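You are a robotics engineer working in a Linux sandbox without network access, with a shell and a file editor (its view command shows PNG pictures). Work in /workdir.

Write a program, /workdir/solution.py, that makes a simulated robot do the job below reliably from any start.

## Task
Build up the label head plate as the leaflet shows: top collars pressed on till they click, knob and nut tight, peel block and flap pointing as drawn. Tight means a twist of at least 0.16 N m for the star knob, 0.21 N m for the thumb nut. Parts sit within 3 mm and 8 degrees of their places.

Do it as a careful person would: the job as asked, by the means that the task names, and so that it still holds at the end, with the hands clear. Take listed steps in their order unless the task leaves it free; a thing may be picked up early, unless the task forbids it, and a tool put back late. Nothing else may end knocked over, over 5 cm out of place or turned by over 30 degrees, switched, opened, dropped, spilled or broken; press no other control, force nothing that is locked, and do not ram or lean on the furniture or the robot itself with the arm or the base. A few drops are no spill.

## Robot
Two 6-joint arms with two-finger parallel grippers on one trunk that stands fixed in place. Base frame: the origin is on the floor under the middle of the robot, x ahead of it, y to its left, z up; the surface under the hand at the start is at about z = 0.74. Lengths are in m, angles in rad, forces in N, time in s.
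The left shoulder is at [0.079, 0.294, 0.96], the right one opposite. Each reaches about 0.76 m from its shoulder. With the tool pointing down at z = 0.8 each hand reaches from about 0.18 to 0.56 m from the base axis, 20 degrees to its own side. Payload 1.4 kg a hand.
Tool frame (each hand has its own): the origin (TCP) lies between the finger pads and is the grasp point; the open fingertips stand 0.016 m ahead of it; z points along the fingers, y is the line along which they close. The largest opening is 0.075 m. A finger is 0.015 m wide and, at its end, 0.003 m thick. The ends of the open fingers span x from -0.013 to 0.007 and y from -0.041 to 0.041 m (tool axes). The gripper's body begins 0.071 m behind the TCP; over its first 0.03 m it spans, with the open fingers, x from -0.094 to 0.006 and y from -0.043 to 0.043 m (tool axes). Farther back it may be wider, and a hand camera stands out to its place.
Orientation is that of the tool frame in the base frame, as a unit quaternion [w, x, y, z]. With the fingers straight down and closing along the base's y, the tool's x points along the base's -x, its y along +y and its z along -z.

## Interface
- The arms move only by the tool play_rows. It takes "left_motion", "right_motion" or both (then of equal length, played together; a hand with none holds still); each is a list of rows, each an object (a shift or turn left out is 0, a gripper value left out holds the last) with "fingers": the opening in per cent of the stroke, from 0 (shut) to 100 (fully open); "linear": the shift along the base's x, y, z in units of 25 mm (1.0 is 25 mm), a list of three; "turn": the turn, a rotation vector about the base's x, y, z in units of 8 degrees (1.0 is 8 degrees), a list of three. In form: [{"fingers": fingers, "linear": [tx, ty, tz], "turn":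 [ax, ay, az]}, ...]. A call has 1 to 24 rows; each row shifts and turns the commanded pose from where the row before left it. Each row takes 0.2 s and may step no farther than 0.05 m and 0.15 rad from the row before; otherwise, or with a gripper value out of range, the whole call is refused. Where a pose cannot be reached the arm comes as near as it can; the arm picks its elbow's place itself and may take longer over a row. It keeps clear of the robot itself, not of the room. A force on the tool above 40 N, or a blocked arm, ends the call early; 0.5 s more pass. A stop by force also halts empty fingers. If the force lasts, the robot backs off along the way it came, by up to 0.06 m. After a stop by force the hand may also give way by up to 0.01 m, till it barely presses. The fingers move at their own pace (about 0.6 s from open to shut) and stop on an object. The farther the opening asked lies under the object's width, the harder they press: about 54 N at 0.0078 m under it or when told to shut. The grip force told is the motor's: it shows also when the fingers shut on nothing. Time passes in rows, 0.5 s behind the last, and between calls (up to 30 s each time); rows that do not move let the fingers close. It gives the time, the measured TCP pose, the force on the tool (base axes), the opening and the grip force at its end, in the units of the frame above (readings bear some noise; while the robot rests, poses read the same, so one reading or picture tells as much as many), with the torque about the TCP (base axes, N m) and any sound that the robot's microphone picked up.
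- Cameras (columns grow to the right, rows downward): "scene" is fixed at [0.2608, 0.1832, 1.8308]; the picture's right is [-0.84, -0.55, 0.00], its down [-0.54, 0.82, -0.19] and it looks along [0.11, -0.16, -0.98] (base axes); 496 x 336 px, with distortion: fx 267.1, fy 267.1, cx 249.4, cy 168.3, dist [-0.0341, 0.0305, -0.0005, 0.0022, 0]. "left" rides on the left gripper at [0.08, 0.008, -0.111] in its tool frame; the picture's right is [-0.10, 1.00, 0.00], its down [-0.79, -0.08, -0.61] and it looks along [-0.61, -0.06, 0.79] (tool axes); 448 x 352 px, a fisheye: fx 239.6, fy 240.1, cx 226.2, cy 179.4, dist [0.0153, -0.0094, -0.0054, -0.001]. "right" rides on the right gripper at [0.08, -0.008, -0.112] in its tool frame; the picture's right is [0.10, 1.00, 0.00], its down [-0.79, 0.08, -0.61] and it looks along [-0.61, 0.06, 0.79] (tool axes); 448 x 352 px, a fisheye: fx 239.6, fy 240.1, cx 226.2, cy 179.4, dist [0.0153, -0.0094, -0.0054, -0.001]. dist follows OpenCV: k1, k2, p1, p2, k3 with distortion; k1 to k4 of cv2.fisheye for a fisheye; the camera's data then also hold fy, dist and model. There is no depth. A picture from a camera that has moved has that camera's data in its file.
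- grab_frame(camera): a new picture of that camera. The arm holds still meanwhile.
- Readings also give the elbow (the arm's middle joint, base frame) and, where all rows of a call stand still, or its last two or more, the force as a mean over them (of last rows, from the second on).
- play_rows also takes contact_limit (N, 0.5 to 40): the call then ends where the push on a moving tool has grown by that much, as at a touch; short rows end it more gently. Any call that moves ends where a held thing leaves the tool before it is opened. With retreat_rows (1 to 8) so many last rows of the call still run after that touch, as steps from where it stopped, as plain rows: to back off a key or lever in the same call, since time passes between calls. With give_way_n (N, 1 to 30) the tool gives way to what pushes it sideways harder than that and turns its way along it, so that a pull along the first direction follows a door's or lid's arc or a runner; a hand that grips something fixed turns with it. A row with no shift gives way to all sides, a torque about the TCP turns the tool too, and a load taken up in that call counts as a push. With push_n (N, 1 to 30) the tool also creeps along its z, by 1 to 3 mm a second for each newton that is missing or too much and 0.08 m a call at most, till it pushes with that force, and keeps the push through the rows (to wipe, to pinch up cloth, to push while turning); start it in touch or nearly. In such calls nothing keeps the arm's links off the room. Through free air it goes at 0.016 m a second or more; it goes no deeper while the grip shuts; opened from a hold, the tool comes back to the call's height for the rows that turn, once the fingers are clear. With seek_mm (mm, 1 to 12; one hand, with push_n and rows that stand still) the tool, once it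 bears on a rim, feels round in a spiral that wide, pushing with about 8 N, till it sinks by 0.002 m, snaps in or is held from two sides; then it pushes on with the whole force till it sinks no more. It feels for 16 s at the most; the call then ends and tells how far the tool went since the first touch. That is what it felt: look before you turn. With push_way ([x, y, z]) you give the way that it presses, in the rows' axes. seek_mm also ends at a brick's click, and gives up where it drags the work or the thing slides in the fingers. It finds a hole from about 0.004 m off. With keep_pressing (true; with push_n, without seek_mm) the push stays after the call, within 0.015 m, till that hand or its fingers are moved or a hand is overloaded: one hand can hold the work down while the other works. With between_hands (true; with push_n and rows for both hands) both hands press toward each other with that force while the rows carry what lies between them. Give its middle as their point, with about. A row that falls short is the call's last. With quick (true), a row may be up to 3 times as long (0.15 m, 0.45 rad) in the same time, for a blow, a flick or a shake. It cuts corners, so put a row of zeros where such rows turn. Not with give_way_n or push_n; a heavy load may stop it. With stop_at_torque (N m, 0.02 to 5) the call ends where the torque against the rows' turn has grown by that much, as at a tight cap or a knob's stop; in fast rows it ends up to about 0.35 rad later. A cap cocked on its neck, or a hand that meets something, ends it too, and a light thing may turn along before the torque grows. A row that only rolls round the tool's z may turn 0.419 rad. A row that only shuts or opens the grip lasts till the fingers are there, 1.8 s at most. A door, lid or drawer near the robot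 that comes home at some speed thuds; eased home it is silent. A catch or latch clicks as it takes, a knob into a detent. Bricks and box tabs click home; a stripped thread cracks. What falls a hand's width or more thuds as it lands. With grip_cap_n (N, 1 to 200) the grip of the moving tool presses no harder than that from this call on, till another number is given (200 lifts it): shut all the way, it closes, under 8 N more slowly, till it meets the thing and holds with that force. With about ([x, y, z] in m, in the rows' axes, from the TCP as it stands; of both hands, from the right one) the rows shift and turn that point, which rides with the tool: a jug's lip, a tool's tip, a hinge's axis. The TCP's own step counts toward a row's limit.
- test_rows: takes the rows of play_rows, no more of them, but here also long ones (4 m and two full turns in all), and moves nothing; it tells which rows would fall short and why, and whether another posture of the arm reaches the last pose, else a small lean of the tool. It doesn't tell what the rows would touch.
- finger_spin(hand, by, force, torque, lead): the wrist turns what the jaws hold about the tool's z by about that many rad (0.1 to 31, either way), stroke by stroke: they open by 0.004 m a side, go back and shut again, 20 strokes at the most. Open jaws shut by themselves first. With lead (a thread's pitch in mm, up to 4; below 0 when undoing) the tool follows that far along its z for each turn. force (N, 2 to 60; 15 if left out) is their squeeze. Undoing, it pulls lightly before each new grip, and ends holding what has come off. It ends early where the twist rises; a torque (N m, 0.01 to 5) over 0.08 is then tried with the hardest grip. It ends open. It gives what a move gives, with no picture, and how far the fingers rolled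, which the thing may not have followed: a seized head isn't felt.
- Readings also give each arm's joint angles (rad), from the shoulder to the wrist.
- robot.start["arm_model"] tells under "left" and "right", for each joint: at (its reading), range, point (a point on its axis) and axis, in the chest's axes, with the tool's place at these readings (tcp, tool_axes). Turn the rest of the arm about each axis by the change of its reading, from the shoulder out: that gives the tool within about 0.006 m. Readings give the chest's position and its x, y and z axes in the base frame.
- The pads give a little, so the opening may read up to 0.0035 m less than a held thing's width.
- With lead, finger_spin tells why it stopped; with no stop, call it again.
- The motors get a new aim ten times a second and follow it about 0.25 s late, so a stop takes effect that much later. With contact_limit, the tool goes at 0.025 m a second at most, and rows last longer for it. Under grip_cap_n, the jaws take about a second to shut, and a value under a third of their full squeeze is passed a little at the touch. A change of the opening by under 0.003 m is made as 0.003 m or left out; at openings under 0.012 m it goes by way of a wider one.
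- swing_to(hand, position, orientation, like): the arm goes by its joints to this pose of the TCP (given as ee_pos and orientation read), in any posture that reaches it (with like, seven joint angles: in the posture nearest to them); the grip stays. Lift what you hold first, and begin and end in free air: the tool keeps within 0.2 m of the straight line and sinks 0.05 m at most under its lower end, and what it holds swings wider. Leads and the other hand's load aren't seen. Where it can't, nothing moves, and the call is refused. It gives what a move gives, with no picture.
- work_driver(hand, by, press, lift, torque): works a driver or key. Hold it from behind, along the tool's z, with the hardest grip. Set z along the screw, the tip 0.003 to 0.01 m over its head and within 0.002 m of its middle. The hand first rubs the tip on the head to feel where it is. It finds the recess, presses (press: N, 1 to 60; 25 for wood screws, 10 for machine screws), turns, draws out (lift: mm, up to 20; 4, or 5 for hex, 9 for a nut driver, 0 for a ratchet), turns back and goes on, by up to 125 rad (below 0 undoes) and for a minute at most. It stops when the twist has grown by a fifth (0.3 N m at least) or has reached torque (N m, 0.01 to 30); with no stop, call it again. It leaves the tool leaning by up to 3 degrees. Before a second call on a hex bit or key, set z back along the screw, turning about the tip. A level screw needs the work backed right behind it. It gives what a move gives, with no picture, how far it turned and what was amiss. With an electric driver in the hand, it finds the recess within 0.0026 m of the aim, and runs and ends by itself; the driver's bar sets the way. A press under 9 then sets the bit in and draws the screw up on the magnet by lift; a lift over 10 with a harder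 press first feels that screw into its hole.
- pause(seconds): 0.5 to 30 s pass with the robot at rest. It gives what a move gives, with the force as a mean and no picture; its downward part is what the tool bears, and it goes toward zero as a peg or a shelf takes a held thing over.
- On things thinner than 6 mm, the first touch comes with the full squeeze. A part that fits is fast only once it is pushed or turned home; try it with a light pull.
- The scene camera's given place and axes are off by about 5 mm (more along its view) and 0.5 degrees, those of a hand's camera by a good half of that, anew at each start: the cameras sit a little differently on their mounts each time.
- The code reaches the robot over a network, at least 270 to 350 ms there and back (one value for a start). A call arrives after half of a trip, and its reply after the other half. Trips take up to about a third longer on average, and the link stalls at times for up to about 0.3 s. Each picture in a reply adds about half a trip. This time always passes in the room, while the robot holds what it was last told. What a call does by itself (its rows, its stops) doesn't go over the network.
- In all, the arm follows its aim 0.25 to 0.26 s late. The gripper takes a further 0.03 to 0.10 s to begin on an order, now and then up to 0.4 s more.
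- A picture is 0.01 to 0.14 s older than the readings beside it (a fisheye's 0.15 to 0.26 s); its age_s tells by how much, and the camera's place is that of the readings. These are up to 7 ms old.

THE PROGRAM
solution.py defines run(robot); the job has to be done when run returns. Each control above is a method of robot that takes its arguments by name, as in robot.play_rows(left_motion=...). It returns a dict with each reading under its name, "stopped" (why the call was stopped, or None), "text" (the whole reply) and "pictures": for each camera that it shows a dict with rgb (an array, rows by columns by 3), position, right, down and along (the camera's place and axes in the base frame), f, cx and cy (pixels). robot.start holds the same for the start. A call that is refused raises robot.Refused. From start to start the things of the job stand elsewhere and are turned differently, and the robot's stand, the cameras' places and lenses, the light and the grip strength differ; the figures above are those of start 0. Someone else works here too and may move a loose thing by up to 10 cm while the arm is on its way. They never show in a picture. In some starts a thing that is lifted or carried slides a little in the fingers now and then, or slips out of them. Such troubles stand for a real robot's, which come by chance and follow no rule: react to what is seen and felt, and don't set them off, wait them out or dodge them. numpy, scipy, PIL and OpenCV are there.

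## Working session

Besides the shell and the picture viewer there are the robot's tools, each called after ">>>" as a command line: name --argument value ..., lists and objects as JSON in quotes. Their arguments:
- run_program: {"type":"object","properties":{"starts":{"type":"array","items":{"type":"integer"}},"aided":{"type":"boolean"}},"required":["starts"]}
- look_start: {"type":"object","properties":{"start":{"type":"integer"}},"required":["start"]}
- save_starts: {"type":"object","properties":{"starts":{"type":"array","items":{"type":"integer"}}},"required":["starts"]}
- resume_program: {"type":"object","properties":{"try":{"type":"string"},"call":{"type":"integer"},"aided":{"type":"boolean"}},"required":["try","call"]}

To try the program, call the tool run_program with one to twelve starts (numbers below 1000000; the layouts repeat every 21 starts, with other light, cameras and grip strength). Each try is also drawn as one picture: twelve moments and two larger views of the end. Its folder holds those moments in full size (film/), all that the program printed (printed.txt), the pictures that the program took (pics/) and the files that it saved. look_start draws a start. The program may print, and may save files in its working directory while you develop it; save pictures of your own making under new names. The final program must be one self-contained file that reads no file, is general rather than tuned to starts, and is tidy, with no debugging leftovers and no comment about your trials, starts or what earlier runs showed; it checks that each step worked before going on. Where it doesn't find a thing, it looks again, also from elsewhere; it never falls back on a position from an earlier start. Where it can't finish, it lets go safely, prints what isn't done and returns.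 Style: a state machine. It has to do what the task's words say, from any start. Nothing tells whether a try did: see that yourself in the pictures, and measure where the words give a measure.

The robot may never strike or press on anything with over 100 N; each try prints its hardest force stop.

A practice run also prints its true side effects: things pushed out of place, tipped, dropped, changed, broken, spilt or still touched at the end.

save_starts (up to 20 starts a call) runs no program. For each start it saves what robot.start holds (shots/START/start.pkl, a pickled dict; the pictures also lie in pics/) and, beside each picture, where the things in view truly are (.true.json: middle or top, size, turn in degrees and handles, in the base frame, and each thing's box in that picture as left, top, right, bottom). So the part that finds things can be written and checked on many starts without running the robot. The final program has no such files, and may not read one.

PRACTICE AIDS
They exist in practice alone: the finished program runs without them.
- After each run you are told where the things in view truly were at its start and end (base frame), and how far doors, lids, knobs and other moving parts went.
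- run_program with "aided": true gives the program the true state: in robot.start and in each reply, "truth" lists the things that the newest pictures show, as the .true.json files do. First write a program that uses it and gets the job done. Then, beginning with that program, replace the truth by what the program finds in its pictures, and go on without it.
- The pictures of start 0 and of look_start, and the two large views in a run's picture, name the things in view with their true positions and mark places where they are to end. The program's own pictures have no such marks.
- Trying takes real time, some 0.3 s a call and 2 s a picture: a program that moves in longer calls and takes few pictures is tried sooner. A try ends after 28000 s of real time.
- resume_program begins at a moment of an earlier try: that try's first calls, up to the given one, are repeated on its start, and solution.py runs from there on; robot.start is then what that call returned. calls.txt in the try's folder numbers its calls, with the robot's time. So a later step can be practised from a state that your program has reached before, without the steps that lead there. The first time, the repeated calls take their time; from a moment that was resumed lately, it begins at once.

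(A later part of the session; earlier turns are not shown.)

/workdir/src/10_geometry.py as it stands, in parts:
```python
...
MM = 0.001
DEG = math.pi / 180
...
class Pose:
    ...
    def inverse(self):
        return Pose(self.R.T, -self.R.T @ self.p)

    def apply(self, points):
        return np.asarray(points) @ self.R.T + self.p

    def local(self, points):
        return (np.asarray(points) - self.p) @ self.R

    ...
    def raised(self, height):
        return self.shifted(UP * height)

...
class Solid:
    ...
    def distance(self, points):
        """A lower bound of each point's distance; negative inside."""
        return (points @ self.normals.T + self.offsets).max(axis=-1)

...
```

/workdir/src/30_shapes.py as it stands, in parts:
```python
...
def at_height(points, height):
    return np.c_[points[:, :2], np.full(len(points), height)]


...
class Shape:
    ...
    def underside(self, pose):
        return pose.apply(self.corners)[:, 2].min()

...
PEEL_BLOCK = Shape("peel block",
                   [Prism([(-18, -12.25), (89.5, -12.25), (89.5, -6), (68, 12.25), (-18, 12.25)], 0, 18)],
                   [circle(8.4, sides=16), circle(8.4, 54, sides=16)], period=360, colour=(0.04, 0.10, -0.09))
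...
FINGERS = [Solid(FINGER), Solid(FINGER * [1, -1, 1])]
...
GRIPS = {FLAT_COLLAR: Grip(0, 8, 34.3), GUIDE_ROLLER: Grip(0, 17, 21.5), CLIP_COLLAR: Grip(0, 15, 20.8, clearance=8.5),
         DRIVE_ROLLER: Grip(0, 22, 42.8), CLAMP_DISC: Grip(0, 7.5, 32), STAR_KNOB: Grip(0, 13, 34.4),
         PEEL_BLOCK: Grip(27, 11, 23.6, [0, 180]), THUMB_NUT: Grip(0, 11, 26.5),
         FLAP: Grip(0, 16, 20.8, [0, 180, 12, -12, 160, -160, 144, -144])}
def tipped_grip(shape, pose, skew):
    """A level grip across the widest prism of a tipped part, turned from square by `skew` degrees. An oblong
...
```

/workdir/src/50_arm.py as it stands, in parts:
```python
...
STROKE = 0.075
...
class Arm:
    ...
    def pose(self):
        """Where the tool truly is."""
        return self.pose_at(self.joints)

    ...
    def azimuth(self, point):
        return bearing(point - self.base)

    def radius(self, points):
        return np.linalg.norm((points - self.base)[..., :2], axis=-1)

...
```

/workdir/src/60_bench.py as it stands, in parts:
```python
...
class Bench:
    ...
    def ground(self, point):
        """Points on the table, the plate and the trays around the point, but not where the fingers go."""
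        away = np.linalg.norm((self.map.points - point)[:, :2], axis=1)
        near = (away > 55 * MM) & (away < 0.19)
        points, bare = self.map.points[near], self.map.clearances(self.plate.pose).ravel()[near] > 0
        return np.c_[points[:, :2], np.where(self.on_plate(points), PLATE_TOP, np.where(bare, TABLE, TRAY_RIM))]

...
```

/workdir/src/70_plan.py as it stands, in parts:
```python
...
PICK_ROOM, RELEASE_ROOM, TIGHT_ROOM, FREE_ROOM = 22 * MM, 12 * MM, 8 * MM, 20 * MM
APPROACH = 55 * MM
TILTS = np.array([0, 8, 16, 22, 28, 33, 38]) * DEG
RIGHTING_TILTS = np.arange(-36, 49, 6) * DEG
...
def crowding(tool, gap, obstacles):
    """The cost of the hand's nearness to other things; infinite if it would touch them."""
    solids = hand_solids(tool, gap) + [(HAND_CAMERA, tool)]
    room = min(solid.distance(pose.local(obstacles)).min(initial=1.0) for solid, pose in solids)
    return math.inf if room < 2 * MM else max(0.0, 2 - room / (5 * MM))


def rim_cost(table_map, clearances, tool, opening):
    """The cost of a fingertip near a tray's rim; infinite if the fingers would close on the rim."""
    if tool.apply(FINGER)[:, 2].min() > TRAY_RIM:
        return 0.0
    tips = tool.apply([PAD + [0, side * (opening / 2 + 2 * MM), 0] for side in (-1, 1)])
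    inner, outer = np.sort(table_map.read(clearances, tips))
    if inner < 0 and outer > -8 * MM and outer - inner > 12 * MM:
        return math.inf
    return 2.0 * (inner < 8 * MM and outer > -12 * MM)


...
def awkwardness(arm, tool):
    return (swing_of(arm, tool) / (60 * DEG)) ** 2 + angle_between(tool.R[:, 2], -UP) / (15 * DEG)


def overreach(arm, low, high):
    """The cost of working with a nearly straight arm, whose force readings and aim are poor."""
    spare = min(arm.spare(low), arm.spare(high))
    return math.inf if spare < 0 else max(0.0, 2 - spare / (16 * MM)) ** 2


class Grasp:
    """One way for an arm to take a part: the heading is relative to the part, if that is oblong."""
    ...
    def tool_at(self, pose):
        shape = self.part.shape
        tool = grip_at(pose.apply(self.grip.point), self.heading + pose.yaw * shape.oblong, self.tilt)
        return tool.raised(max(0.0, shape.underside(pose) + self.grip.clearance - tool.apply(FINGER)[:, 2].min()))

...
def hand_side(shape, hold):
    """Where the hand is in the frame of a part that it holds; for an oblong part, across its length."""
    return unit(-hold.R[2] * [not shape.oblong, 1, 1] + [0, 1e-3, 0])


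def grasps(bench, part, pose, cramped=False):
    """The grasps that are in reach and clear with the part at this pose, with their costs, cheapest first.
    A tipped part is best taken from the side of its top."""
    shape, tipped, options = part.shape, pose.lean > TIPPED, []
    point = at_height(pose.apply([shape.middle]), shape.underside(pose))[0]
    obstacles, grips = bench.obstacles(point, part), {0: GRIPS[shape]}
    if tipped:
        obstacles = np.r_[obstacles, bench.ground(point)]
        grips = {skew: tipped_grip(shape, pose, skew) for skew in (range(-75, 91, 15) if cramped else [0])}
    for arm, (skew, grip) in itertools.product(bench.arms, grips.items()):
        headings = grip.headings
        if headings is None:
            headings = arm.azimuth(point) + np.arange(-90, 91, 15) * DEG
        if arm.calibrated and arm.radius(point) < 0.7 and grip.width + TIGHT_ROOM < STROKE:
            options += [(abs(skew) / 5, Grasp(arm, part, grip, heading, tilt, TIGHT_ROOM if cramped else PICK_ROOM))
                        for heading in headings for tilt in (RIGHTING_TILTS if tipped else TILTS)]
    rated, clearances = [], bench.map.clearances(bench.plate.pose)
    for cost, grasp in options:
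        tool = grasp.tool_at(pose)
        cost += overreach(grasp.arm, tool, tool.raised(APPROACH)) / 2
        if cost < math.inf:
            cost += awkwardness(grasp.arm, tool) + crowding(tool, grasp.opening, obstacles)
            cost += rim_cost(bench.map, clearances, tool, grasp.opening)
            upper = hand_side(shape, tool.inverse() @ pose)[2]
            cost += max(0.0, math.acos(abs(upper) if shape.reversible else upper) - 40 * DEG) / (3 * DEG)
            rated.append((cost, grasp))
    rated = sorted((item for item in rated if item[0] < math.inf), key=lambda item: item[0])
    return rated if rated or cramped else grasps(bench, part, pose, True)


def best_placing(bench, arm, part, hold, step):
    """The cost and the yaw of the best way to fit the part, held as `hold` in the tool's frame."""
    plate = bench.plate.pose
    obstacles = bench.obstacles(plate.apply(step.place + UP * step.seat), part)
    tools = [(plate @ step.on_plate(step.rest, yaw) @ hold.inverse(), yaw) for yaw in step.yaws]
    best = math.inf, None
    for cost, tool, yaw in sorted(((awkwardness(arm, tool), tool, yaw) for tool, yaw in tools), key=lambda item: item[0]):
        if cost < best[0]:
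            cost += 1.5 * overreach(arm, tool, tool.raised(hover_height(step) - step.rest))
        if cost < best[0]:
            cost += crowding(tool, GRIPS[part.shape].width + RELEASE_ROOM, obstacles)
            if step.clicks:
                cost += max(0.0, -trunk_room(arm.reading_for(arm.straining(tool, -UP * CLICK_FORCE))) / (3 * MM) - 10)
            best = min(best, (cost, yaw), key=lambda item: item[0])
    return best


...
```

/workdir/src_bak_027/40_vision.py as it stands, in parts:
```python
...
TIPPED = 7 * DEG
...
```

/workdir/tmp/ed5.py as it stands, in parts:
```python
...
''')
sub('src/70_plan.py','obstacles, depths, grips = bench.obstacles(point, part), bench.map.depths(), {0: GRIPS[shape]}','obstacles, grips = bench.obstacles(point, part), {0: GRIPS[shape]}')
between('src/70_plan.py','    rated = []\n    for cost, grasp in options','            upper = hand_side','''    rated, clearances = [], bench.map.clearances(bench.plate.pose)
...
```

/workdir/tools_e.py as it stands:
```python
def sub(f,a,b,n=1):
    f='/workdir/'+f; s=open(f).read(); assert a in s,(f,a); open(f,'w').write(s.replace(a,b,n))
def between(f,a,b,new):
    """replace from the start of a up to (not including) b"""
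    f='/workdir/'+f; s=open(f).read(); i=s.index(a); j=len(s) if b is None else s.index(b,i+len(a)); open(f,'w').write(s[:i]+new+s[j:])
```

```bash
cd /workdir && cat src/40_vision.py; cat dev/harness.py; cat dev/e_all.py; cat dev/e_rec.py
```

```text
# ----------------------------------------------------------------------------------------------
# Vision: fitting a shape's edges to a hand camera's picture
# ----------------------------------------------------------------------------------------------

FIT_FLOOR = np.diag(np.square(spread(0.15, 0.3, 0.05, 0.05)))
VIEW_DOUBT = np.diag(np.square(spread(0.8, 0.8, 1, 1)))
SIZE_DOUBT = 0.07
PATCH = np.array([[0, 0, 0], [2, 0, 0], [-2, 0, 0], [0, 2, 0], [0, -2, 0]]) * MM
PLATE_CONTRAST = np.array([-0.6, 1.35, -0.4])


def camera_pose(picture):
    axes = np.column_stack([picture["right"], picture["down"], picture["along"]])
    return Pose(Rotation.from_matrix(axes).as_matrix(), picture["position"])


def is_table(colours):
    return (colours @ [-1.0, 2.0, -1.0] > 0.055 * (colours.sum(axis=-1) + 20)) & (colours[..., 1] > colours[..., 0])


class View:
    """One fisheye picture. Points are given in the camera's frame."""

    def __init__(self, arm, picture):
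        self.arm = arm
        self.image = np.asarray(picture["rgb"], np.float32)
        self.focal = np.array([picture["f"], picture["fy"]])
        self.centre = np.array([picture["cx"], picture["cy"]])
        self.warp = np.r_[1.0, picture["dist"]][::-1]
        self.joints, self.gap = arm.joints, arm.gap
        colours = cv2.blur(self.image, (5, 5))[::4, ::4].reshape(-1, 3)
        self.table_colour = np.median(colours[is_table(colours)] if is_table(colours).any() else colours, axis=0)

    @property
    def camera(self):
        """Where the picture was taken, by all that is known now."""
        return self.arm.pose_at(self.joints) @ self.arm.mount.value

    def project(self, points):
        off_axis = np.maximum(np.hypot(points[..., 0], points[..., 1]), 1e-9)
        angle = np.minimum(np.arctan2(off_axis, points[..., 2]), 1.3)
        scale = angle * np.polyval(self.warp, angle ** 2) / off_axis
        return points[..., :2] * scale[..., None] * self.focal + self.centre

    def sample(self, pixels):
        grid = pixels.astype(np.float32).reshape(len(pixels), -1, 2)
        colours = cv2.remap(self.image, grid, None, cv2.INTER_LINEAR, borderMode=cv2.BORDER_REPLICATE)
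        return colours.reshape(*pixels.shape[:-1], 3)

    def colour_miss(self, colours, wanted):
        """How unlike the wanted colour the colours are; up to 1 counts as alike."""
        red, green, blue = np.moveaxis(np.log((colours + 5) / (self.table_colour + 5)), -1, 0)
        seen = np.stack([(red + green + blue) / 3, (red - blue) / 2, (2 * green - red - blue) / 4], axis=-1)
        return np.linalg.norm((seen - wanted) / [0.6, 0.1 + 0.3 * abs(wanted[1]), 0.08], axis=-1)

    def framed(self, pixels, border=4):
        size = np.array(self.image.shape[1::-1])
        inside = ((pixels > border) & (pixels < size - 1 - border)).all(axis=-1)
        return inside & (np.linalg.norm((pixels - self.centre) / self.focal, axis=-1) < 1.0)

    def shows(self, points, things=(), margin=1.5 * MM):
        """Whether each point is in the picture, with neither the hand nor the things before it."""
        shown = self.framed(self.project(points))
        solids = hand_solids(self.arm.mount.value.inverse(), self.gap)
        to_camera = self.camera.inverse()
        solids += [(solid, pose) for thing in things for pose in [to_camera @ thing.pose]
                   for solid in thing.shape.solids]
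        for solid, pose in solids:
            shown &= ~solid.hides(pose.local(np.zeros(3)), pose.local(points), margin)
        return shown

    def find_edges(self, pixels, normals, soft, reach, contrast):
        """How far along its normal the likeliest edge lies from each pixel, and how strong it is.

        A soft edge may show as a step or as a line."""
        steps = np.arange(-reach - 3, reach + 3.1, 0.5)
        sideways = normals[:, None, None, ::-1] * [1, -1] * np.array([-1.0, 0.0, 1.0])[:, None]
        lines = pixels[:, None, None] + normals[:, None, None] * steps[:, None, None] + sideways
        colours = self.sample(lines).mean(axis=2)
        change = 2 * gaussian_filter1d(colours, 1.5, axis=1, order=1)
        strength = np.linalg.norm(change, axis=2) / math.sqrt(3) if contrast is None else change @ contrast
        if soft.any():
            slope, curve = (gaussian_filter1d(colours[soft], 2.0, axis=1, order=k, truncate=6) for k in (1, 2))
            strength[soft] = 2 * np.sqrt((slope ** 2 + (1.6 * curve) ** 2).mean(axis=2))
        before, middle, after = strength[:, 5:-7], strength[:, 6:-6], strength[:, 7:-5]
        peaks = np.where((middle >= before) & (middle > after), np.maximum(middle, 0), 0)
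        best = np.arange(len(pixels)), (np.sqrt(peaks) / (1 + (steps[6:-6] / reach) ** 2)).argmax(axis=1)
        bend = np.minimum(before[best] - 2 * middle[best] + after[best], -1e-6)
        return steps[6:-6][best[1]] + np.clip(0.25 * (before[best] - after[best]) / bend, -0.5, 0.5), peaks[best]


class Fit:
    """The pose of a shape in the camera's frame that suits both the picture and a prior guess."""

    def __init__(self, view, shape, guess, covariance, reaches, others=(), may_lean=False):
        self.view, self.shape, self.pose = view, shape, guess
        self.turns = np.eye(3) if may_lean or shape is PLATE else np.outer(*[view.camera.R[2]] * 2)
        self.information, self.slope = np.zeros((6, 6)), np.zeros(6)
        self.count, self.share, self.quality, self.surprise = 0, 0.0, 0.0, 0.0
        for reach in reaches:
            if not self._match(reach, others):
                self.quality = 0.0
                return
            for _ in range(3):
                self._weigh(0.12 * reach + 0.05)
                away = guess.twist_to(self.pose)
                goal = covariance @ np.linalg.solve(np.eye(6) + self.information @ covariance,
                                                    self.information @ away - self.slope)
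                self.pose = guess.nudged(goal)
        misses = self._weigh(0.4)
        away = guess.twist_to(self.pose)
        self.surprise = math.sqrt(away @ np.linalg.solve(covariance + self.doubt, away))
        self.quality = np.average(self.strong & (np.abs(misses) < 0.8 + 0.5 * self.soft), weights=1 - 0.6 * self.soft)

    def _match(self, reach, others):
        points, outward, tangents, soft = self.shape.edges(self.pose.local(np.zeros(3)))
        shown = self.view.shows(self.pose.apply(points), others)
        self.expected = shown.sum()
        if self.shape is PLATE and reach < 3 and shown.any():
            within, beyond = (self.view.sample(self.view.project(self.pose.apply(points + side * outward)[:, None] + PATCH))
                              .mean(axis=1) for side in (-7 * MM, 7 * MM))
            shown &= is_table(beyond) & (is_table(within) | ((beyond - within) @ PLATE_CONTRAST > 12))
        self.count, self.share = shown.sum(), shown.mean()
        if self.count < 12:
            return False
        self.points, self.soft = points[shown], soft[shown]
        pixels, beside, ahead = (self.view.project(self.pose.apply(self.points + offset * 0.1 * MM))
                                 for offset in (0, outward[shown], tangents[shown]))
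        self.normals = unit(ahead - pixels)[:, ::-1] * [1, -1]
        self.normals *= np.sign(((beside - pixels) * self.normals).sum(axis=1))[:, None]
        contrast = PLATE_CONTRAST if self.shape is PLATE else None
        offsets, strength = self.view.find_edges(pixels, self.normals, self.soft, reach, contrast)
        self.edges = pixels + self.normals * offsets[:, None]
        self.strong = (strength > 2.0) & self.view.framed(self.edges)
        self.trust = self.strong * strength / (strength + 4.0) * (1 - 0.6 * self.soft)
        return True

    def _weigh(self, scale):
        points = self.pose.apply(self.points)
        misses, *moved = (((self.view.project(points + shift) - self.edges) * self.normals).sum(axis=1)
                          for shift in (0, *np.eye(3) * 1e-5))
        gradient = (np.column_stack(moved) - misses[:, None]) / 1e-5
        rows = np.c_[gradient, np.cross(points - self.pose.p, gradient) @ self.turns]
        weights = self.trust / (scale ** 2 + misses ** 2)
        self.information, self.slope = rows.T @ (rows * weights[:, None]), rows.T @ (misses * weights)
        return misses

    @property
    def doubt(self):
        """The error that more edge points would not lessen, most of it in the distance told by size."""
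        depth = np.r_[self.pose.p * np.linalg.norm(self.pose.p), np.zeros(3)] * SIZE_DOUBT
        return FIT_FLOOR + np.outer(depth, depth) * (self.shape is not PLATE)

    @property
    def colour_miss(self):
        def miss(points, middle, wanted):
            inner = self.pose.apply(0.75 * points + 0.25 * middle)
            return self.view.colour_miss(np.median(self.view.sample(self.view.project(inner)), axis=0), wanted)

        shape, foot = self.shape, self.shape.prisms[0]
        on_foot = foot.distance(self.points) < 0.5 * MM
        if shape.foot_colour is None or min(on_foot.sum(), (~on_foot).sum()) < 10:
            return miss(self.points, shape.middle, shape.colour)
        return (miss(self.points[on_foot], foot.corners.mean(axis=0), shape.foot_colour)
                + miss(self.points[~on_foot], shape.prisms[1].corners.mean(axis=0), shape.colour)) / 2

    @property
    def good(self):
        if self.shape is PLATE:
            return self.quality > 0.86 and self.count > max(25, 0.35 * self.expected)
        return self.quality > 0.5 and self.colour_miss < 1

    @property
    def plausible(self):
        """Good enough for a part that is known to be near: shade or glare may have changed its colour."""
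        return bool(self.quality > 0.5 and self.colour_miss < 1.8)

    def fuse_into(self, thing):
        arm = self.view.arm
        damping = np.linalg.inv(np.eye(6) + self.information @ self.doubt)
        thing.belief.fuse(lambda: arm.camera.inverse() @ thing.pose, thing.inputs | arm.camera_inputs,
                          self.pose, damping @ self.information, damping @ self.slope)


def fit_near(view, shape, guess, covariance, others=(), may_lean=False):
    """Fits a shape near a pose in the camera's frame, searching as widely as that pose is unsure."""
    shift, turn = (math.sqrt(np.trace(block)) for block in (covariance[:3, :3], covariance[3:, 3:]))
    blur = (shift + turn * shape.radius / 2) / np.linalg.norm(guess.p) * view.focal[0]
    reaches = [reach for reach in (30, 20, 12, 7, 4) if reach < 2.5 * blur] + [2.5, 2]
    return Fit(view, shape, guess, covariance, reaches, others, may_lean)


def in_camera_axes(view, sigma, frame=None):
    """The covariance of a pose with these standard deviations along a frame's axes, or else the table's."""
    axes = np.kron(np.eye(2), view.camera.R.T @ (frame.pose.R if frame else np.eye(3)))
    return axes @ np.diag(np.square(sigma)) @ axes.T


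def fit_thing(view, thing, others=(), slack=np.zeros(6)):
    """Fits a thing where it is believed to be, or as far from there as the slack allows."""
    def relative():
        return view.arm.camera.inverse() @ thing.pose

    covariance = thing.belief.uncertainty(relative, thing.inputs | view.arm.camera_inputs)
    covariance += in_camera_axes(view, slack, thing.parent)
    return fit_near(view, thing.shape, relative(), covariance, others, slack[4] > 0 or thing.pose.lean > TIPPED)


class Overhead:
    """A picture's edges, redrawn on a level plane and sorted by their direction."""

    DIRECTIONS = 16

    def __init__(self, view, height, pitch, half, contrast=None):
        self.view, self.camera, self.height, self.pitch = view, view.camera, height, pitch
        self.size = 2 * round(half / pitch)
        self.corner = self.camera.p[:2] - half
        cells = np.moveaxis(np.mgrid[:self.size, :self.size], 0, -1)
        points = self.camera.local(self.points(cells.reshape(-1, 2)))
        self.image = cv2.GaussianBlur(view.sample(view.project(points).reshape(cells.shape)), (0, 0), 0.8)
        self.shown = view.shows(points, margin=3 * MM).reshape(self.size, self.size)
        slopes = np.stack(np.gradient(self.image, axis=(0, 1)), axis=-1) * 100 / view.table_colour.mean()
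        self.edges = []
        for angle in np.arange(self.DIRECTIONS) * 2 * math.pi / self.DIRECTIONS:
            along, across = (slopes @ direction(angle + turn)[:2] for turn in (0, math.pi / 2))
            if contrast is None:
                strength = (np.linalg.norm(along, axis=-1) - np.linalg.norm(across, axis=-1)) / math.sqrt(3)
            else:
                strength = along @ contrast - np.abs(across @ contrast)
            strength = np.maximum(cv2.dilate(strength.astype(np.float32), np.ones((3, 3))), 0) ** 2
            self.edges.append(np.where(self.shown, strength / (strength + 6), 0.2).astype(np.float32))

    def points(self, cells):
        return at_height(self.corner + cells * self.pitch, self.height)

    def match(self, shape, pose, reach):
        """How well the shape's edges agree with the picture when it is shifted by up to `reach` cells."""
        eye = self.camera.p
        points, outward, tangents, _ = shape.edges(pose.local(eye))
        chosen = np.linspace(0, len(points) - 1, min(len(points), 48)).astype(int)
        rays = [pose.apply(points[chosen] + offset * MM) - eye for offset in (0, outward[chosen], tangents[chosen])]
        cells, beside, ahead = (((eye + ray * (self.height - eye[2]) / ray[:, 2:])[:, :2] - self.corner) / self.pitch
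                                for ray in rays)
        normals = (ahead - cells)[:, ::-1] * [1, -1]
        normals *= np.sign(((beside - cells) * normals).sum(axis=1))[:, None]
        kinds = np.round(np.arctan2(normals[:, 1], normals[:, 0]) / (2 * math.pi) * self.DIRECTIONS).astype(int)
        cells = np.round(cells).astype(int) - reach
        side = 2 * reach + 1
        if cells.min() < 0 or cells.max() + side > self.size:
            return np.zeros((side, side))
        return sum(self.edges[kind][i:i + side, j:j + side] for kind, (i, j) in zip(kinds, cells)) / len(cells)

    def tiles(self, shape, side, centre, radius):
        """The middles of those squares around the centre in which the shape's colour shows."""
        alike = ((self.view.colour_miss(self.image, shape.colour) < 1) & self.shown).astype(np.float32)
        share = cv2.blur(alike, (round(side / self.pitch),) * 2, borderType=cv2.BORDER_CONSTANT)
        grid = np.mgrid[-8:9, -8:9].reshape(2, -1).T * side
        middles = centre[:2] + grid[np.linalg.norm(grid, axis=1) < radius]
        cells = np.clip((middles - self.corner) / self.pitch, 0, self.size - 1).astype(int)
        return middles[share[cells[:, 0], cells[:, 1]] > 0.01]

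    def guesses(self, shape, middles, side, count, attitudes=None):
        """The likeliest poses, with their scores, in the squares with these middles; upright ones by default."""
        if attitudes is None:
            attitudes = shape.level_attitudes(4 * self.pitch)
< truncated lines 268-301 >
...t.pose @ half_turn]
        if expected_yaw is None:
            right = [digit_contrast(view, way) > 0.3 for way in ways]
        else:
            right = [abs(wrap((camera @ way).yaw - expected_yaw)) < 60 * DEG for way in ways]
        if sum(right) == 1:
            return fit_near(view, PLATE, ways[right.index(True)], covariance / 9, others)
    return None


def sight_parts(view, floor_at, centre, radius):
    """Fits of the upright parts around the centre; where several shapes suit one place, the best wins."""
    overhead, camera, rated = Overhead(view, TRAY_FLOOR + 10 * MM, 1.25 * MM, 0.36), view.camera, []
    covariance = in_camera_axes(view, spread(2, 1.5, 0, 5))
    for shape in GRIPS:
        middles = overhead.tiles(shape, 0.06, centre, radius)
        for score, guess in overhead.guesses(shape, middles, 0.06, 8):
            guess = guess.raised(floor_at(view, shape, guess) - TRAY_FLOOR)
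            if score > 0.55:
                fit = fit_near(view, shape, camera.inverse() @ guess, covariance)
                if fit.good and fit.share > 0.7 and fit.quality + score > 1.35:
                    rated.append((fit.quality + 0.5 * score - 0.3 * fit.colour_miss, fit))
    fits = []
    for _, fit in sorted(rated, key=lambda item: -item[0]):
        if not any(overlap(fit.shape, camera @ fit.pose, other.shape, camera @ other.pose) for other in fits):
            fits.append(fit)
    return fits


def suspects(view, floor_at, shape, centre, radius):
    """Rough poses at which the shape may lie around the centre, whichever way up."""
    overhead = Overhead(view, TRAY_FLOOR + 10 * MM, 1.25 * MM, 0.36)
    middles = overhead.tiles(shape, 0.09, centre, radius)
    for count, attitudes in ((10, shape.level_attitudes(5 * MM, True)), (30, shape.tipped_attitudes())):
        for score, pose in overhead.guesses(shape, middles, 0.09, count, attitudes):
            ray = overhead.camera.p - pose.apply(shape.middle)
            if score > 0.42:
                yield pose.shifted(ray / ray[2] * (floor_at(view, shape, pose) - TRAY_FLOOR))


def snapped(view, shape, pose, reach=10):
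    """The pose in the camera's frame, shifted by up to `reach` pixels to where most of its edges find one."""
    points, _, tangents, _ = shape.edges(pose.local(np.zeros(3)))
    pixels, ahead = (view.project(pose.apply(points + offset * 0.1 * MM)) for offset in (0, tangents))
    normals = unit(ahead - pixels)[:, ::-1] * [1, -1]
    steps = np.arange(-1.5 * reach - 2, 1.5 * reach + 2.1, 0.5)
    colours = view.sample(pixels[:, None] + normals[:, None] * steps[:, None])
    strength = np.linalg.norm(2 * gaussian_filter1d(colours, 2, axis=1, order=1), axis=2) / math.sqrt(3)
    shifts = np.mgrid[-reach:reach + 1, -reach:reach + 1].reshape(2, -1).T
    columns = np.round(2 * (normals @ shifts.T - steps[0])).astype(int)
    votes = np.take_along_axis(strength / (strength + 4), columns, axis=1).mean(axis=0)
    best = shifts[(votes - 0.1 * (shifts ** 2).sum(axis=1) / reach ** 2).argmax()]
    return pose.shifted(np.r_[best / view.focal, 0] * np.linalg.norm(pose.p))


def fit_across(views, shape, pose, others):
    """Fits a shape to several pictures, free to lean unless it is level. Gives a rating of about 1, and the pose."""
    level = abs(pose.R[2, 2]) > 0.9999
    depth = np.r_[unit(pose.p - views[0].camera.p) * 12 * MM, np.zeros(3)]
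    covariance = np.diag(np.square(spread(3, 3, 0.1 if level else 9, 6))) + np.outer(depth, depth)
    for _ in range(2):
        ratings = []
        for view in views:
            camera = view.camera
            axes = np.kron(np.eye(2), camera.R)
            guess, doubt = camera.inverse() @ pose, axes.T @ (covariance + VIEW_DOUBT) @ axes
            fit = fit_near(view, shape, guess, doubt, others, not level)
            if fit.quality < 0.85:
                near = Fit(view, shape, snapped(view, shape, guess), doubt, [2.5, 2], others, not level)
                fit = near if near.quality > fit.quality else fit
            if fit.share > 0.45 and fit.count >= 12:
                ratings.append(fit.quality - 0.3 * max(0.0, fit.colour_miss - 0.7))
                if ratings[0] < 0.5:
                    return 0.0, pose
                information = axes @ np.linalg.solve(np.eye(6) + fit.information @ fit.doubt, fit.information) @ axes.T
                pose = pose.nudged(covariance @ np.linalg.solve(covariance + VIEW_DOUBT, pose.twist_to(camera @ fit.pose)))
                covariance = np.linalg.inv(np.linalg.inv(covariance)
                                           + np.linalg.solve(np.eye(6) + information @ VIEW_DOUBT, information))
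        if len(ratings) < min(2, len(views)):
            return 0.0, pose
        covariance = covariance + VIEW_DOUBT
    return np.mean(ratings) + 0.06 * level, pose


def overlap(shape, pose, other_shape, other_pose):
    """Whether two shapes, seen from above, claim the same place."""
    outline, other = pose.apply(shape.surface)[:, :2], other_pose.apply(other_shape.surface)[:, :2]
    hulls = [cv2.convexHull((points / MM).astype(np.float32)) for points in (outline, other)]
    return cv2.intersectConvexConvex(*hulls)[0] > 0.35 * min(map(cv2.contourArea, hulls))


# ---- dev harness
import pickle, io, time, traceback, zlib, base64
np.set_printoptions(precision=1, suppress=True, linewidth=170)
FITS = []; SNAPS = {}; LINES = []
U = np.array([1e3, 1e3, 1e3, 57.3, 57.3, 57.3])
SHN = {'label head plate': PLATE, 'wipe-down flap': FLAP, **{s.name: s for s in GRIPS}}
class Rec:
    def __init__(s, robot):
        s.r = robot; s.log = [('start', {}, robot.start)]; s.start = robot.start; s.Refused = robot.Refused; s.truth = robot.start.get('truth'); s.t = 0; s.base = 0
    def __getattr__(s, n):
        f = getattr(s.r, n)
        def g(**k):
            r = f(**k); s.log.append((n, k, r)); s.t = r.get('t', s.t)
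            if n == 'grab_frame': s.truth = r.get('truth')
            if r.get('stopped') and 'stop_at_torque' not in k: say('  STOPPED', r['stopped'][:150])
            for key in r:
                if 'out of reach' in key: say('  STOPPED short', str(r[key])[:110])
            if r.get('heard'): say('  heard', r['heard'])
            return r
        return g
    def save(s):
        pickle.dump(s.log, open('log.pkl', 'wb')); pickle.dump(FITS, open('fits.pkl', 'wb')); pickle.dump(SNAPS, open('snaps.pkl', 'wb'))
        open('trace.txt', 'w').write('\n'.join(LINES) + '\n')
REC = None
def say(*a):
    LINES.append('%4d %4.0f ' % (REC.base + len(REC.log) - 1, REC.t) + ' '.join(str(x) for x in a))
def true_pose(t):
    sh = SHN[t['name']]; y = t['yaw'] * DEG; c = np.array(t['centre'], float)
    c[2] = PLATE_TOP if sh is PLATE else c[2] - sh.height / 2
    return Pose.level(c - direction(y) * {FLAP: .0193, PEEL_BLOCK: .0353}.get(sh, 0), y)
def err(th):
    c = [(true_pose(t), t) for t in (REC.truth or []) if SHN.get(t['name']) is th.shape]
    if not c: return ''
    p, t = min(c, key=lambda x: np.linalg.norm(x[0].p - th.pose.p))
    return 'err%s yaw%.1f lean%.0f/%s' % ((th.pose.p - p.p) * 1e3, wrap(th.pose.yaw - p.yaw, th.shape.period or 1e-9) / DEG, th.pose.lean / DEG, t.get('tilt'))
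_fit = Fit.__init__; LASTFIT = {}
def _fit2(self, view, shape, *a, **k):
    _fit(self, view, shape, *a, **k); LASTFIT.setdefault(shape, []).append(self)
Fit.__init__ = _fit2
def keep(f):
    if f.count >= 12 and hasattr(f, 'edges'): FITS.append((REC.base + len(REC.log) - 1, f.shape.name, f.view.project(f.pose.apply(f.points)), f.edges, f.strong, f.quality))
def fs(sh):
    F = LASTFIT.get(sh, [])[:2]
    for f in F[-1:]: keep(f)
    return '/'.join('n%d%s q%.2f s%.1f' % (f.count, '(%d)' % f.expected if f.expected > f.count + 3 else '', f.quality, f.surprise) + (' c%.1f' % f.colour_miss if sh is not PLATE and f.count >= 12 else '') for f in F)
def wrapm(cls, name, after):
    f = getattr(cls, name)
    def g(self, *a, **k):
        r = f(self, *a, **k); after(self, r, *a, **k); return r
    setattr(cls, name, g)
def _obs(b, v, arm, *things):
    say('  see', arm.side[0], ' | '.join('%s %s %s %s' % (t.shape.name[:5], str(s)[0], fs(t.shape), err(t)) for t, s in v.seen.items())); LASTFIT.clear()
wrapm(Bench, 'observe', _obs); FUSED = [0]
wrapm(Fit, 'fuse_into', lambda f, r, th: FUSED.__setitem__(0, th.variable.value.p[2]))
def _stock(b, r, v, c, rad):
    say('  stock', ' '.join(p.shape.name[:2] + p.shape.name[-2:] for p in b.loose()))
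    if REC.truth:
        for p in b.loose():
            c = [np.linalg.norm((true_pose(t).p - p.pose.p)[:2]) for t in REC.truth if SHN.get(t['name']) is p.shape]
            if c and .03 < min(c) and np.linalg.norm((p.pose.p - v.camera.p)[:2]) < .2: say('    odd', p.shape.name, p.pose.p * 1e3, err(p))
    LASTFIT.clear()
wrapm(Bench, 'take_stock', _stock)
def _sits(b, r, v, part, step):
    f = LASTFIT[part.shape][-1]; LASTFIT[part.shape] = [f]
    say('  sits', r, fs(part.shape), 'share %.2f' % f.share, 'z%.1f' % (FUSED[0] * 1e3 - step.seat * 1e3), err(part)); LASTFIT.clear()
wrapm(Bench, 'sits', _sits)
def _strays(b, r, views, shape, c, rad, *a):
    LASTFIT.clear(); say('  strays', len(views), ' '.join('%.2f%s l%.0f' % (q, p.apply(shape.middle) * 1e3, p.lean / DEG) for q, p in r[:2]))
wrapm(Bench, 'strays', _strays)
def rel(h):
    q = h.bench.plate.pose.inverse() @ h.part.pose
    return 'at%s lean%.1f yaw%.1f gap%.1f' % ((q.p - h.step.place) * 1e3, q.lean / DEG, wrap(q.yaw - h.yaw) / DEG, h.arm.gap * 1e3)
def frc(h):
    r = [x[2] for x in REC.log if x[0] != 'grab_frame'][-1]; return 'F%s M%.2f' % (np.array(r[h.arm.side + '_ft_force']), h.arm.moment[2])
for n in 'hover wriggle press screw resists_pull tighten touches'.split():
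    wrapm(Hold, n, lambda h, r, *a, n=n, **k: say(' ', n, '' if r is None else round(float(r), 2), rel(h), frc(h)))
wrapm(Hold, 'close', lambda h, r: say('  close', r, 'gap%.1f' % (h.arm.gap * 1e3), h.part.variable.value.apply(h.grip.point) * 1e3 if r else ''))
_drag = drag_plate
def drag_plate(b, arm, h, sh):
    p = b.plate.pose; _drag(b, arm, h, sh); say('  drag', arm.side, h * 1e3, sh * 1e3, p.p * 1e3, round(p.yaw / DEG), '->', b.plate.pose.p * 1e3, round(b.plate.pose.yaw / DEG))
SHARED = [PLATE, *GRIPS, *GRIPS.values(), *LEAFLET, *State]
class Pk(pickle.Pickler):
    def persistent_id(s, o):
        if o is REC: return 'robot'
        if type(o).__name__ in ('Shape', 'Grip', 'Step', 'State'): return next((i for i, x in enumerate(SHARED) if x is o), None)
    def reducer_override(s, o):
        if isinstance(o, type) and globals().get(o.__name__) is o: return eval, ('__import__("builtins")._G["%s"]' % o.__name__,)
        if type(o).__name__ == 'TableMap': return type(o), (), {'bare': o.bare}
        return NotImplemented
class Un(pickle.Unpickler):
    def persistent_load(s, i): return REC if i == 'robot' else SHARED[i]
import builtins; builtins._G = globals()
def snap(job, state):
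    f = io.BytesIO(); Pk(f).dump((job, state)); return zlib.compress(f.getvalue())
def unsnap(b): return Un(io.BytesIO(zlib.decompress(b))).load()
DEPTH = [0]
def wrap_state(st):
    name = st.name.lower(); f = getattr(Job, name)
    def g(job):
        if st.name not in ('TURN', 'REGRIP') or job.visits[st] % 4 == 1:
            try: SNAPS[(REC.base + len(REC.log) - 1, st.name)] = snap(job, st)
            except Exception as e: say('snap failed', repr(e))
        x = ''
        if st is State.PICK: x = '%s tilt%.0f swing%.0f %s' % (job.grasp.arm.side, job.grasp.tilt / DEG, swing_of(job.grasp.arm, job.grasp.tool) / DEG, job.grasp.part.pose.p * 1e3)
        say(st.name, job.step.shape.name if job.steps else '', job.visits[st], x); t = time.process_time()
        if st.name in ('GIVE_UP',) or (st.name == 'LOST' and not globals().get('ORDER')): print(LINES[-1])
        r = f(job)
        if time.process_time() - t > 8: say('  cpu %.0f' % (time.process_time() - t))
        if job.steps and len(job.steps) <= STOP_AT: return State.FINISH
        return r
    setattr(Job, name, g)
for st in State: wrap_state(st)
STOP_AT = 0; RESUME = None
def main(r):
    if RESUME:
        r.base, b = RESUME; job, st = unsnap(base64.b64decode(b)); job.visits[st] -= 1; job.run(st)
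    else: Job(r).run()
def run(robot):
    global REC
    REC = Rec(robot); t = time.time()
    try: main(REC)
    except Exception: say(traceback.format_exc()); print('CRASH', LINES[-1][-200:])
    finally: REC.save(); print('calls', len(REC.log), 'pics', sum(x[0] == 'grab_frame' for x in REC.log), 't', REC.t, 'real %.0f' % (time.time() - t))
STOP_AT = 0
ORDER = [14, 12, 11, 14, 12, 11, 10]
def main(r):
    job = Job(r); b = job.bench; st = State.FIND_PLATE
    while st is not State.CHOOSE: job.visits[st] += 1; st = getattr(job, st.name.lower())()
    rng = np.random.default_rng(int(abs(b.plate.pose.p[0]) * 1e5))
    def things(): return r.grab_frame(camera='scene')['truth']
    def until_carry(st):
        while st not in (State.CARRY, State.SEAT, State.GIVE_UP):
            job.visits[st] += 1
            if job.visits[st] > (7 if st is State.SEARCH else 9): return False
            st = getattr(job, st.name.lower())()
        return st is not State.GIVE_UP
    def nearest(p): return min((x for x in things() if SHN.get(x['name']) is job.step.shape), key=lambda x: np.linalg.norm(x['centre'] - p), default=None)
    for k in ORDER:
        job.steps = [LEAFLET[k]]; job.hold = job.last_seen = None; job.visits.clear(); job.shunned = []
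        if not until_carry(State.CHOOSE): continue
        h = job.hold; arm = h.arm; home = job.grasp.origin
        goal = b.plate.pose.apply(job.step.place); start = arm.pose
        for _ in range(80):
            p = start.p + (goal - start.p) * rng.uniform(0.15, 0.95); p[2] = TRAVEL_HEIGHT - 0.01
            t = Pose(start.R, p).turned(p, arm.azimuth(p) - arm.azimuth(start.p))
            t = t.nudged(np.r_[0, 0, 0, direction(rng.uniform(0, 6.3)) * rng.uniform(45, 65) * DEG])
            if arm.reaches(t) and arm.radius(p) < 0.5: break
        else: t = start.raised(TRAVEL_HEIGHT - start.p[2])
        arm.travel(t); at = arm.pose.p
        arm.set_gap(STROKE); r.pause(seconds=1.0); x = nearest(at); t0 = r.t; job.visits.clear()
        say('DROP', job.step.shape.name, 'from', at * 1e3, 'to', x and np.array(x['centre']) * 1e3, 'tilt', x and x['tilt'], 'on plate', x and bool(b.on_plate(np.array(x['centre']))))
        ok = until_carry(State.LOST); x = nearest(job.hold.arm.pose.p) if ok else None
        say('RESULT', job.step.shape.name, ok, x and x['tilt'], 'time', round(r.t - t0), 'setdowns', job.visits[State.SET_DOWN], 'searches', job.visits[State.SEARCH])
        if job.hold:
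            keep_ = resting_pose; globals()['resting_pose'] = lambda *a: None; job.grasp.origin = home
            if job.hold.tool_for(home) and job.hold.arm.reaches(job.hold.tool_for(home).raised(APPROACH)): job.set_down(); globals()['resting_pose'] = keep_
            else: globals()['resting_pose'] = keep_; job.set_down()
    job.steps = []; job.finish()
```

```bash
cd /workdir && cp -r src src_bak_038 && cat tools_e.py && python - <<'EOF'
from tools_e import *
f='src/70_plan.py'
sub(f,'''def rim_cost(table_map''','''def pinches(tool, width, opening, obstacles):
    """Whether the fingers would meet something else as they close from the opening to the width."""
    points = tool.local(obstacles)
    aside = np.abs(points[:, 1])
    points[:, 1] = aside - np.clip(aside, width / 2, opening / 2)
    return FINGERS[0].distance(points).min(initial=1.0) < 2 * MM


def rim_cost(table_map''')
between(f,'def grasps(bench','def best_placing','''def grips_for(shape, pose, cramped):
    """The grips to try, with their costs. Where room is short, also skewed ones and some off the middle."""
    shifts = [0, -15, 15, -30, 30] if cramped and shape is PEEL_BLOCK else [0]
    if pose.lean < TIPPED:
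        return [(abs(shift) / 10, GRIPS[shape].moved(shift)) for shift in shifts]
    ways = [(0, shift) for shift in shifts] + [(skew, 0) for skew in range(-75, 91, 15) if cramped and skew]
    return [(abs(skew) / 5 + abs(shift) / 10, tipped_grip(shape, pose, skew, shift)) for skew, shift in ways]


def grasps(bench, part, pose, cramped=False):
    """The grasps that are in reach and clear with the part at this pose, with their costs, cheapest first.
    A tipped part is best taken from the side of its top."""
    shape, tipped, options = part.shape, pose.lean > TIPPED, []
    point = at_height(pose.apply([shape.middle]), shape.underside(pose))[0]
    things = bench.obstacles(point, part)
    obstacles = np.r_[things, bench.ground(point)] if tipped else things
    for arm, (cost, grip) in itertools.product(bench.arms, grips_for(shape, pose, cramped)):
        headings = grip.headings
        if headings is None:
            headings = arm.azimuth(point) + np.arange(-90, 91, 15) * DEG
        if arm.calibrated and arm.radius(point) < 0.7 and grip.width + TIGHT_ROOM < STROKE:
            options += [(cost, Grasp(arm, part, grip, heading, tilt, TIGHT_ROOM if cramped else PICK_ROOM))
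                        for heading in headings for tilt in (RIGHTING_TILTS if tipped else TILTS)]
    rated, clearances = [], bench.map.clearances(bench.plate.pose)
    for cost, grasp in options:
        tool = grasp.tool_at(pose)
        cost += overreach(grasp.arm, tool, tool.raised(APPROACH)) / 2
        if cost < math.inf and not pinches(tool, grasp.grip.width, grasp.opening, things):
            cost += awkwardness(grasp.arm, tool) + crowding(tool, grasp.opening, obstacles)
            cost += rim_cost(bench.map, clearances, tool, grasp.opening)
            upper = hand_side(shape, tool.inverse() @ pose)[2]
            cost += max(0.0, math.acos(abs(upper) if shape.reversible else upper) - 40 * DEG) / (3 * DEG)
            rated.append((cost, grasp))
    rated = sorted((item for item in rated if item[0] < math.inf), key=lambda item: item[0])
    return rated if rated or cramped else grasps(bench, part, pose, True)


''')
EOF
grep -n "def grasps" -A3 src/70_plan.py | head; grep -n "def best_placing" src/70_plan.py; sed -n 265,305p src/40_vision.py
```

```text
def sub(f,a,b,n=1):
    f='/workdir/'+f; s=open(f).read(); assert a in s,(f,a); open(f,'w').write(s.replace(a,b,n))
def between(f,a,b,new):
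    """replace from the start of a up to (not including) b"""
    f='/workdir/'+f; s=open(f).read(); i=s.index(a); j=len(s) if b is None else s.index(b,i+len(a)); open(f,'w').write(s[:i]+new+s[j:])
90:def grasps(bench, part, pose, cramped=False):
91-    """The grasps that are in reach and clear with the part at this pose, with their costs, cheapest first.
92-    A tipped part is best taken from the side of its top."""
93-    shape, tipped, options = part.shape, pose.lean > TIPPED, []
118:def best_placing(bench, arm, part, hold, step):
        """The likeliest poses, with their scores, in the squares with these middles; upright ones by default."""
        if attitudes is None:
            attitudes = shape.level_attitudes(4 * self.pitch)
        reach, found = math.ceil(side / 2 / self.pitch), []
        for middle, attitude in itertools.product(at_height(middles, TRAY_FLOOR), attitudes):
            pose = shape.lying(attitude, middle)
            scores = self.match(shape, pose, reach)
            shift = (np.array(np.unravel_index(scores.argmax(), scores.shape)) - reach) * self.pitch
            found.append((scores.max(), pose.shifted(np.r_[shift, 0])))
        best = []
        for score, pose in sorted(found, key=lambda item: -item[0]):
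            if len(best) < count and all(np.linalg.norm(pose.p - other.p) > 6 * self.pitch
                                         or pose.R[:, 2] @ other.R[:, 2] < 0.85 for _, other in best):
                best.append((score, pose))
        return best


def digit_contrast(view, pose):
    """The contrast of the faintest post number that a plate at this pose would show."""
    patch = np.mgrid[-3:4, -3:4].reshape(2, -1).T * 2.0
    patches = [pose.apply(at_height((patch + digit) * MM, 0)) for digit in DIGITS]
    greys = [view.sample(view.project(points)).mean(axis=1) for points in patches if view.shows(points).all()]
    if len(greys) < 2:
        return 0.0
    return min(np.percentile(grey, 88) - np.percentile(grey, 10) for grey in greys) / view.table_colour.mean()


def sight_plate(view, others=(), expected_yaw=None):
    """Finds the plate anywhere in a picture. Its numbers tell its ends apart, unless its yaw is expected."""
    overhead = Overhead(view, PLATE_TOP, 4 * MM, 0.6, PLATE_CONTRAST)
    camera, half_turn = view.camera, Pose.level(np.zeros(3), math.pi)
    covariance = in_camera_axes(view, spread(8, 2, 0.5, 3) if view.arm.calibrated else spread(8, 10, 3, 3))
    for _, guess in overhead.guesses(PLATE, camera.p[None], 0.5, 3):
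        fit = fit_near(view, PLATE, camera.inverse() @ guess.raised(PLATE_TOP - guess.p[2]), covariance, others)
        if fit.quality < 0.88 or fit.share < 0.55 or fit.count < 0.7 * fit.expected:
            continue
        ways = [fit.pose, fit.pose @ half_turn]
        if expected_yaw is None:
            right = [digit_contrast(view, way) > 0.3 for way in ways]
        else:
            right = [abs(wrap((camera @ way).yaw - expected_yaw)) < 60 * DEG for way in ways]
```

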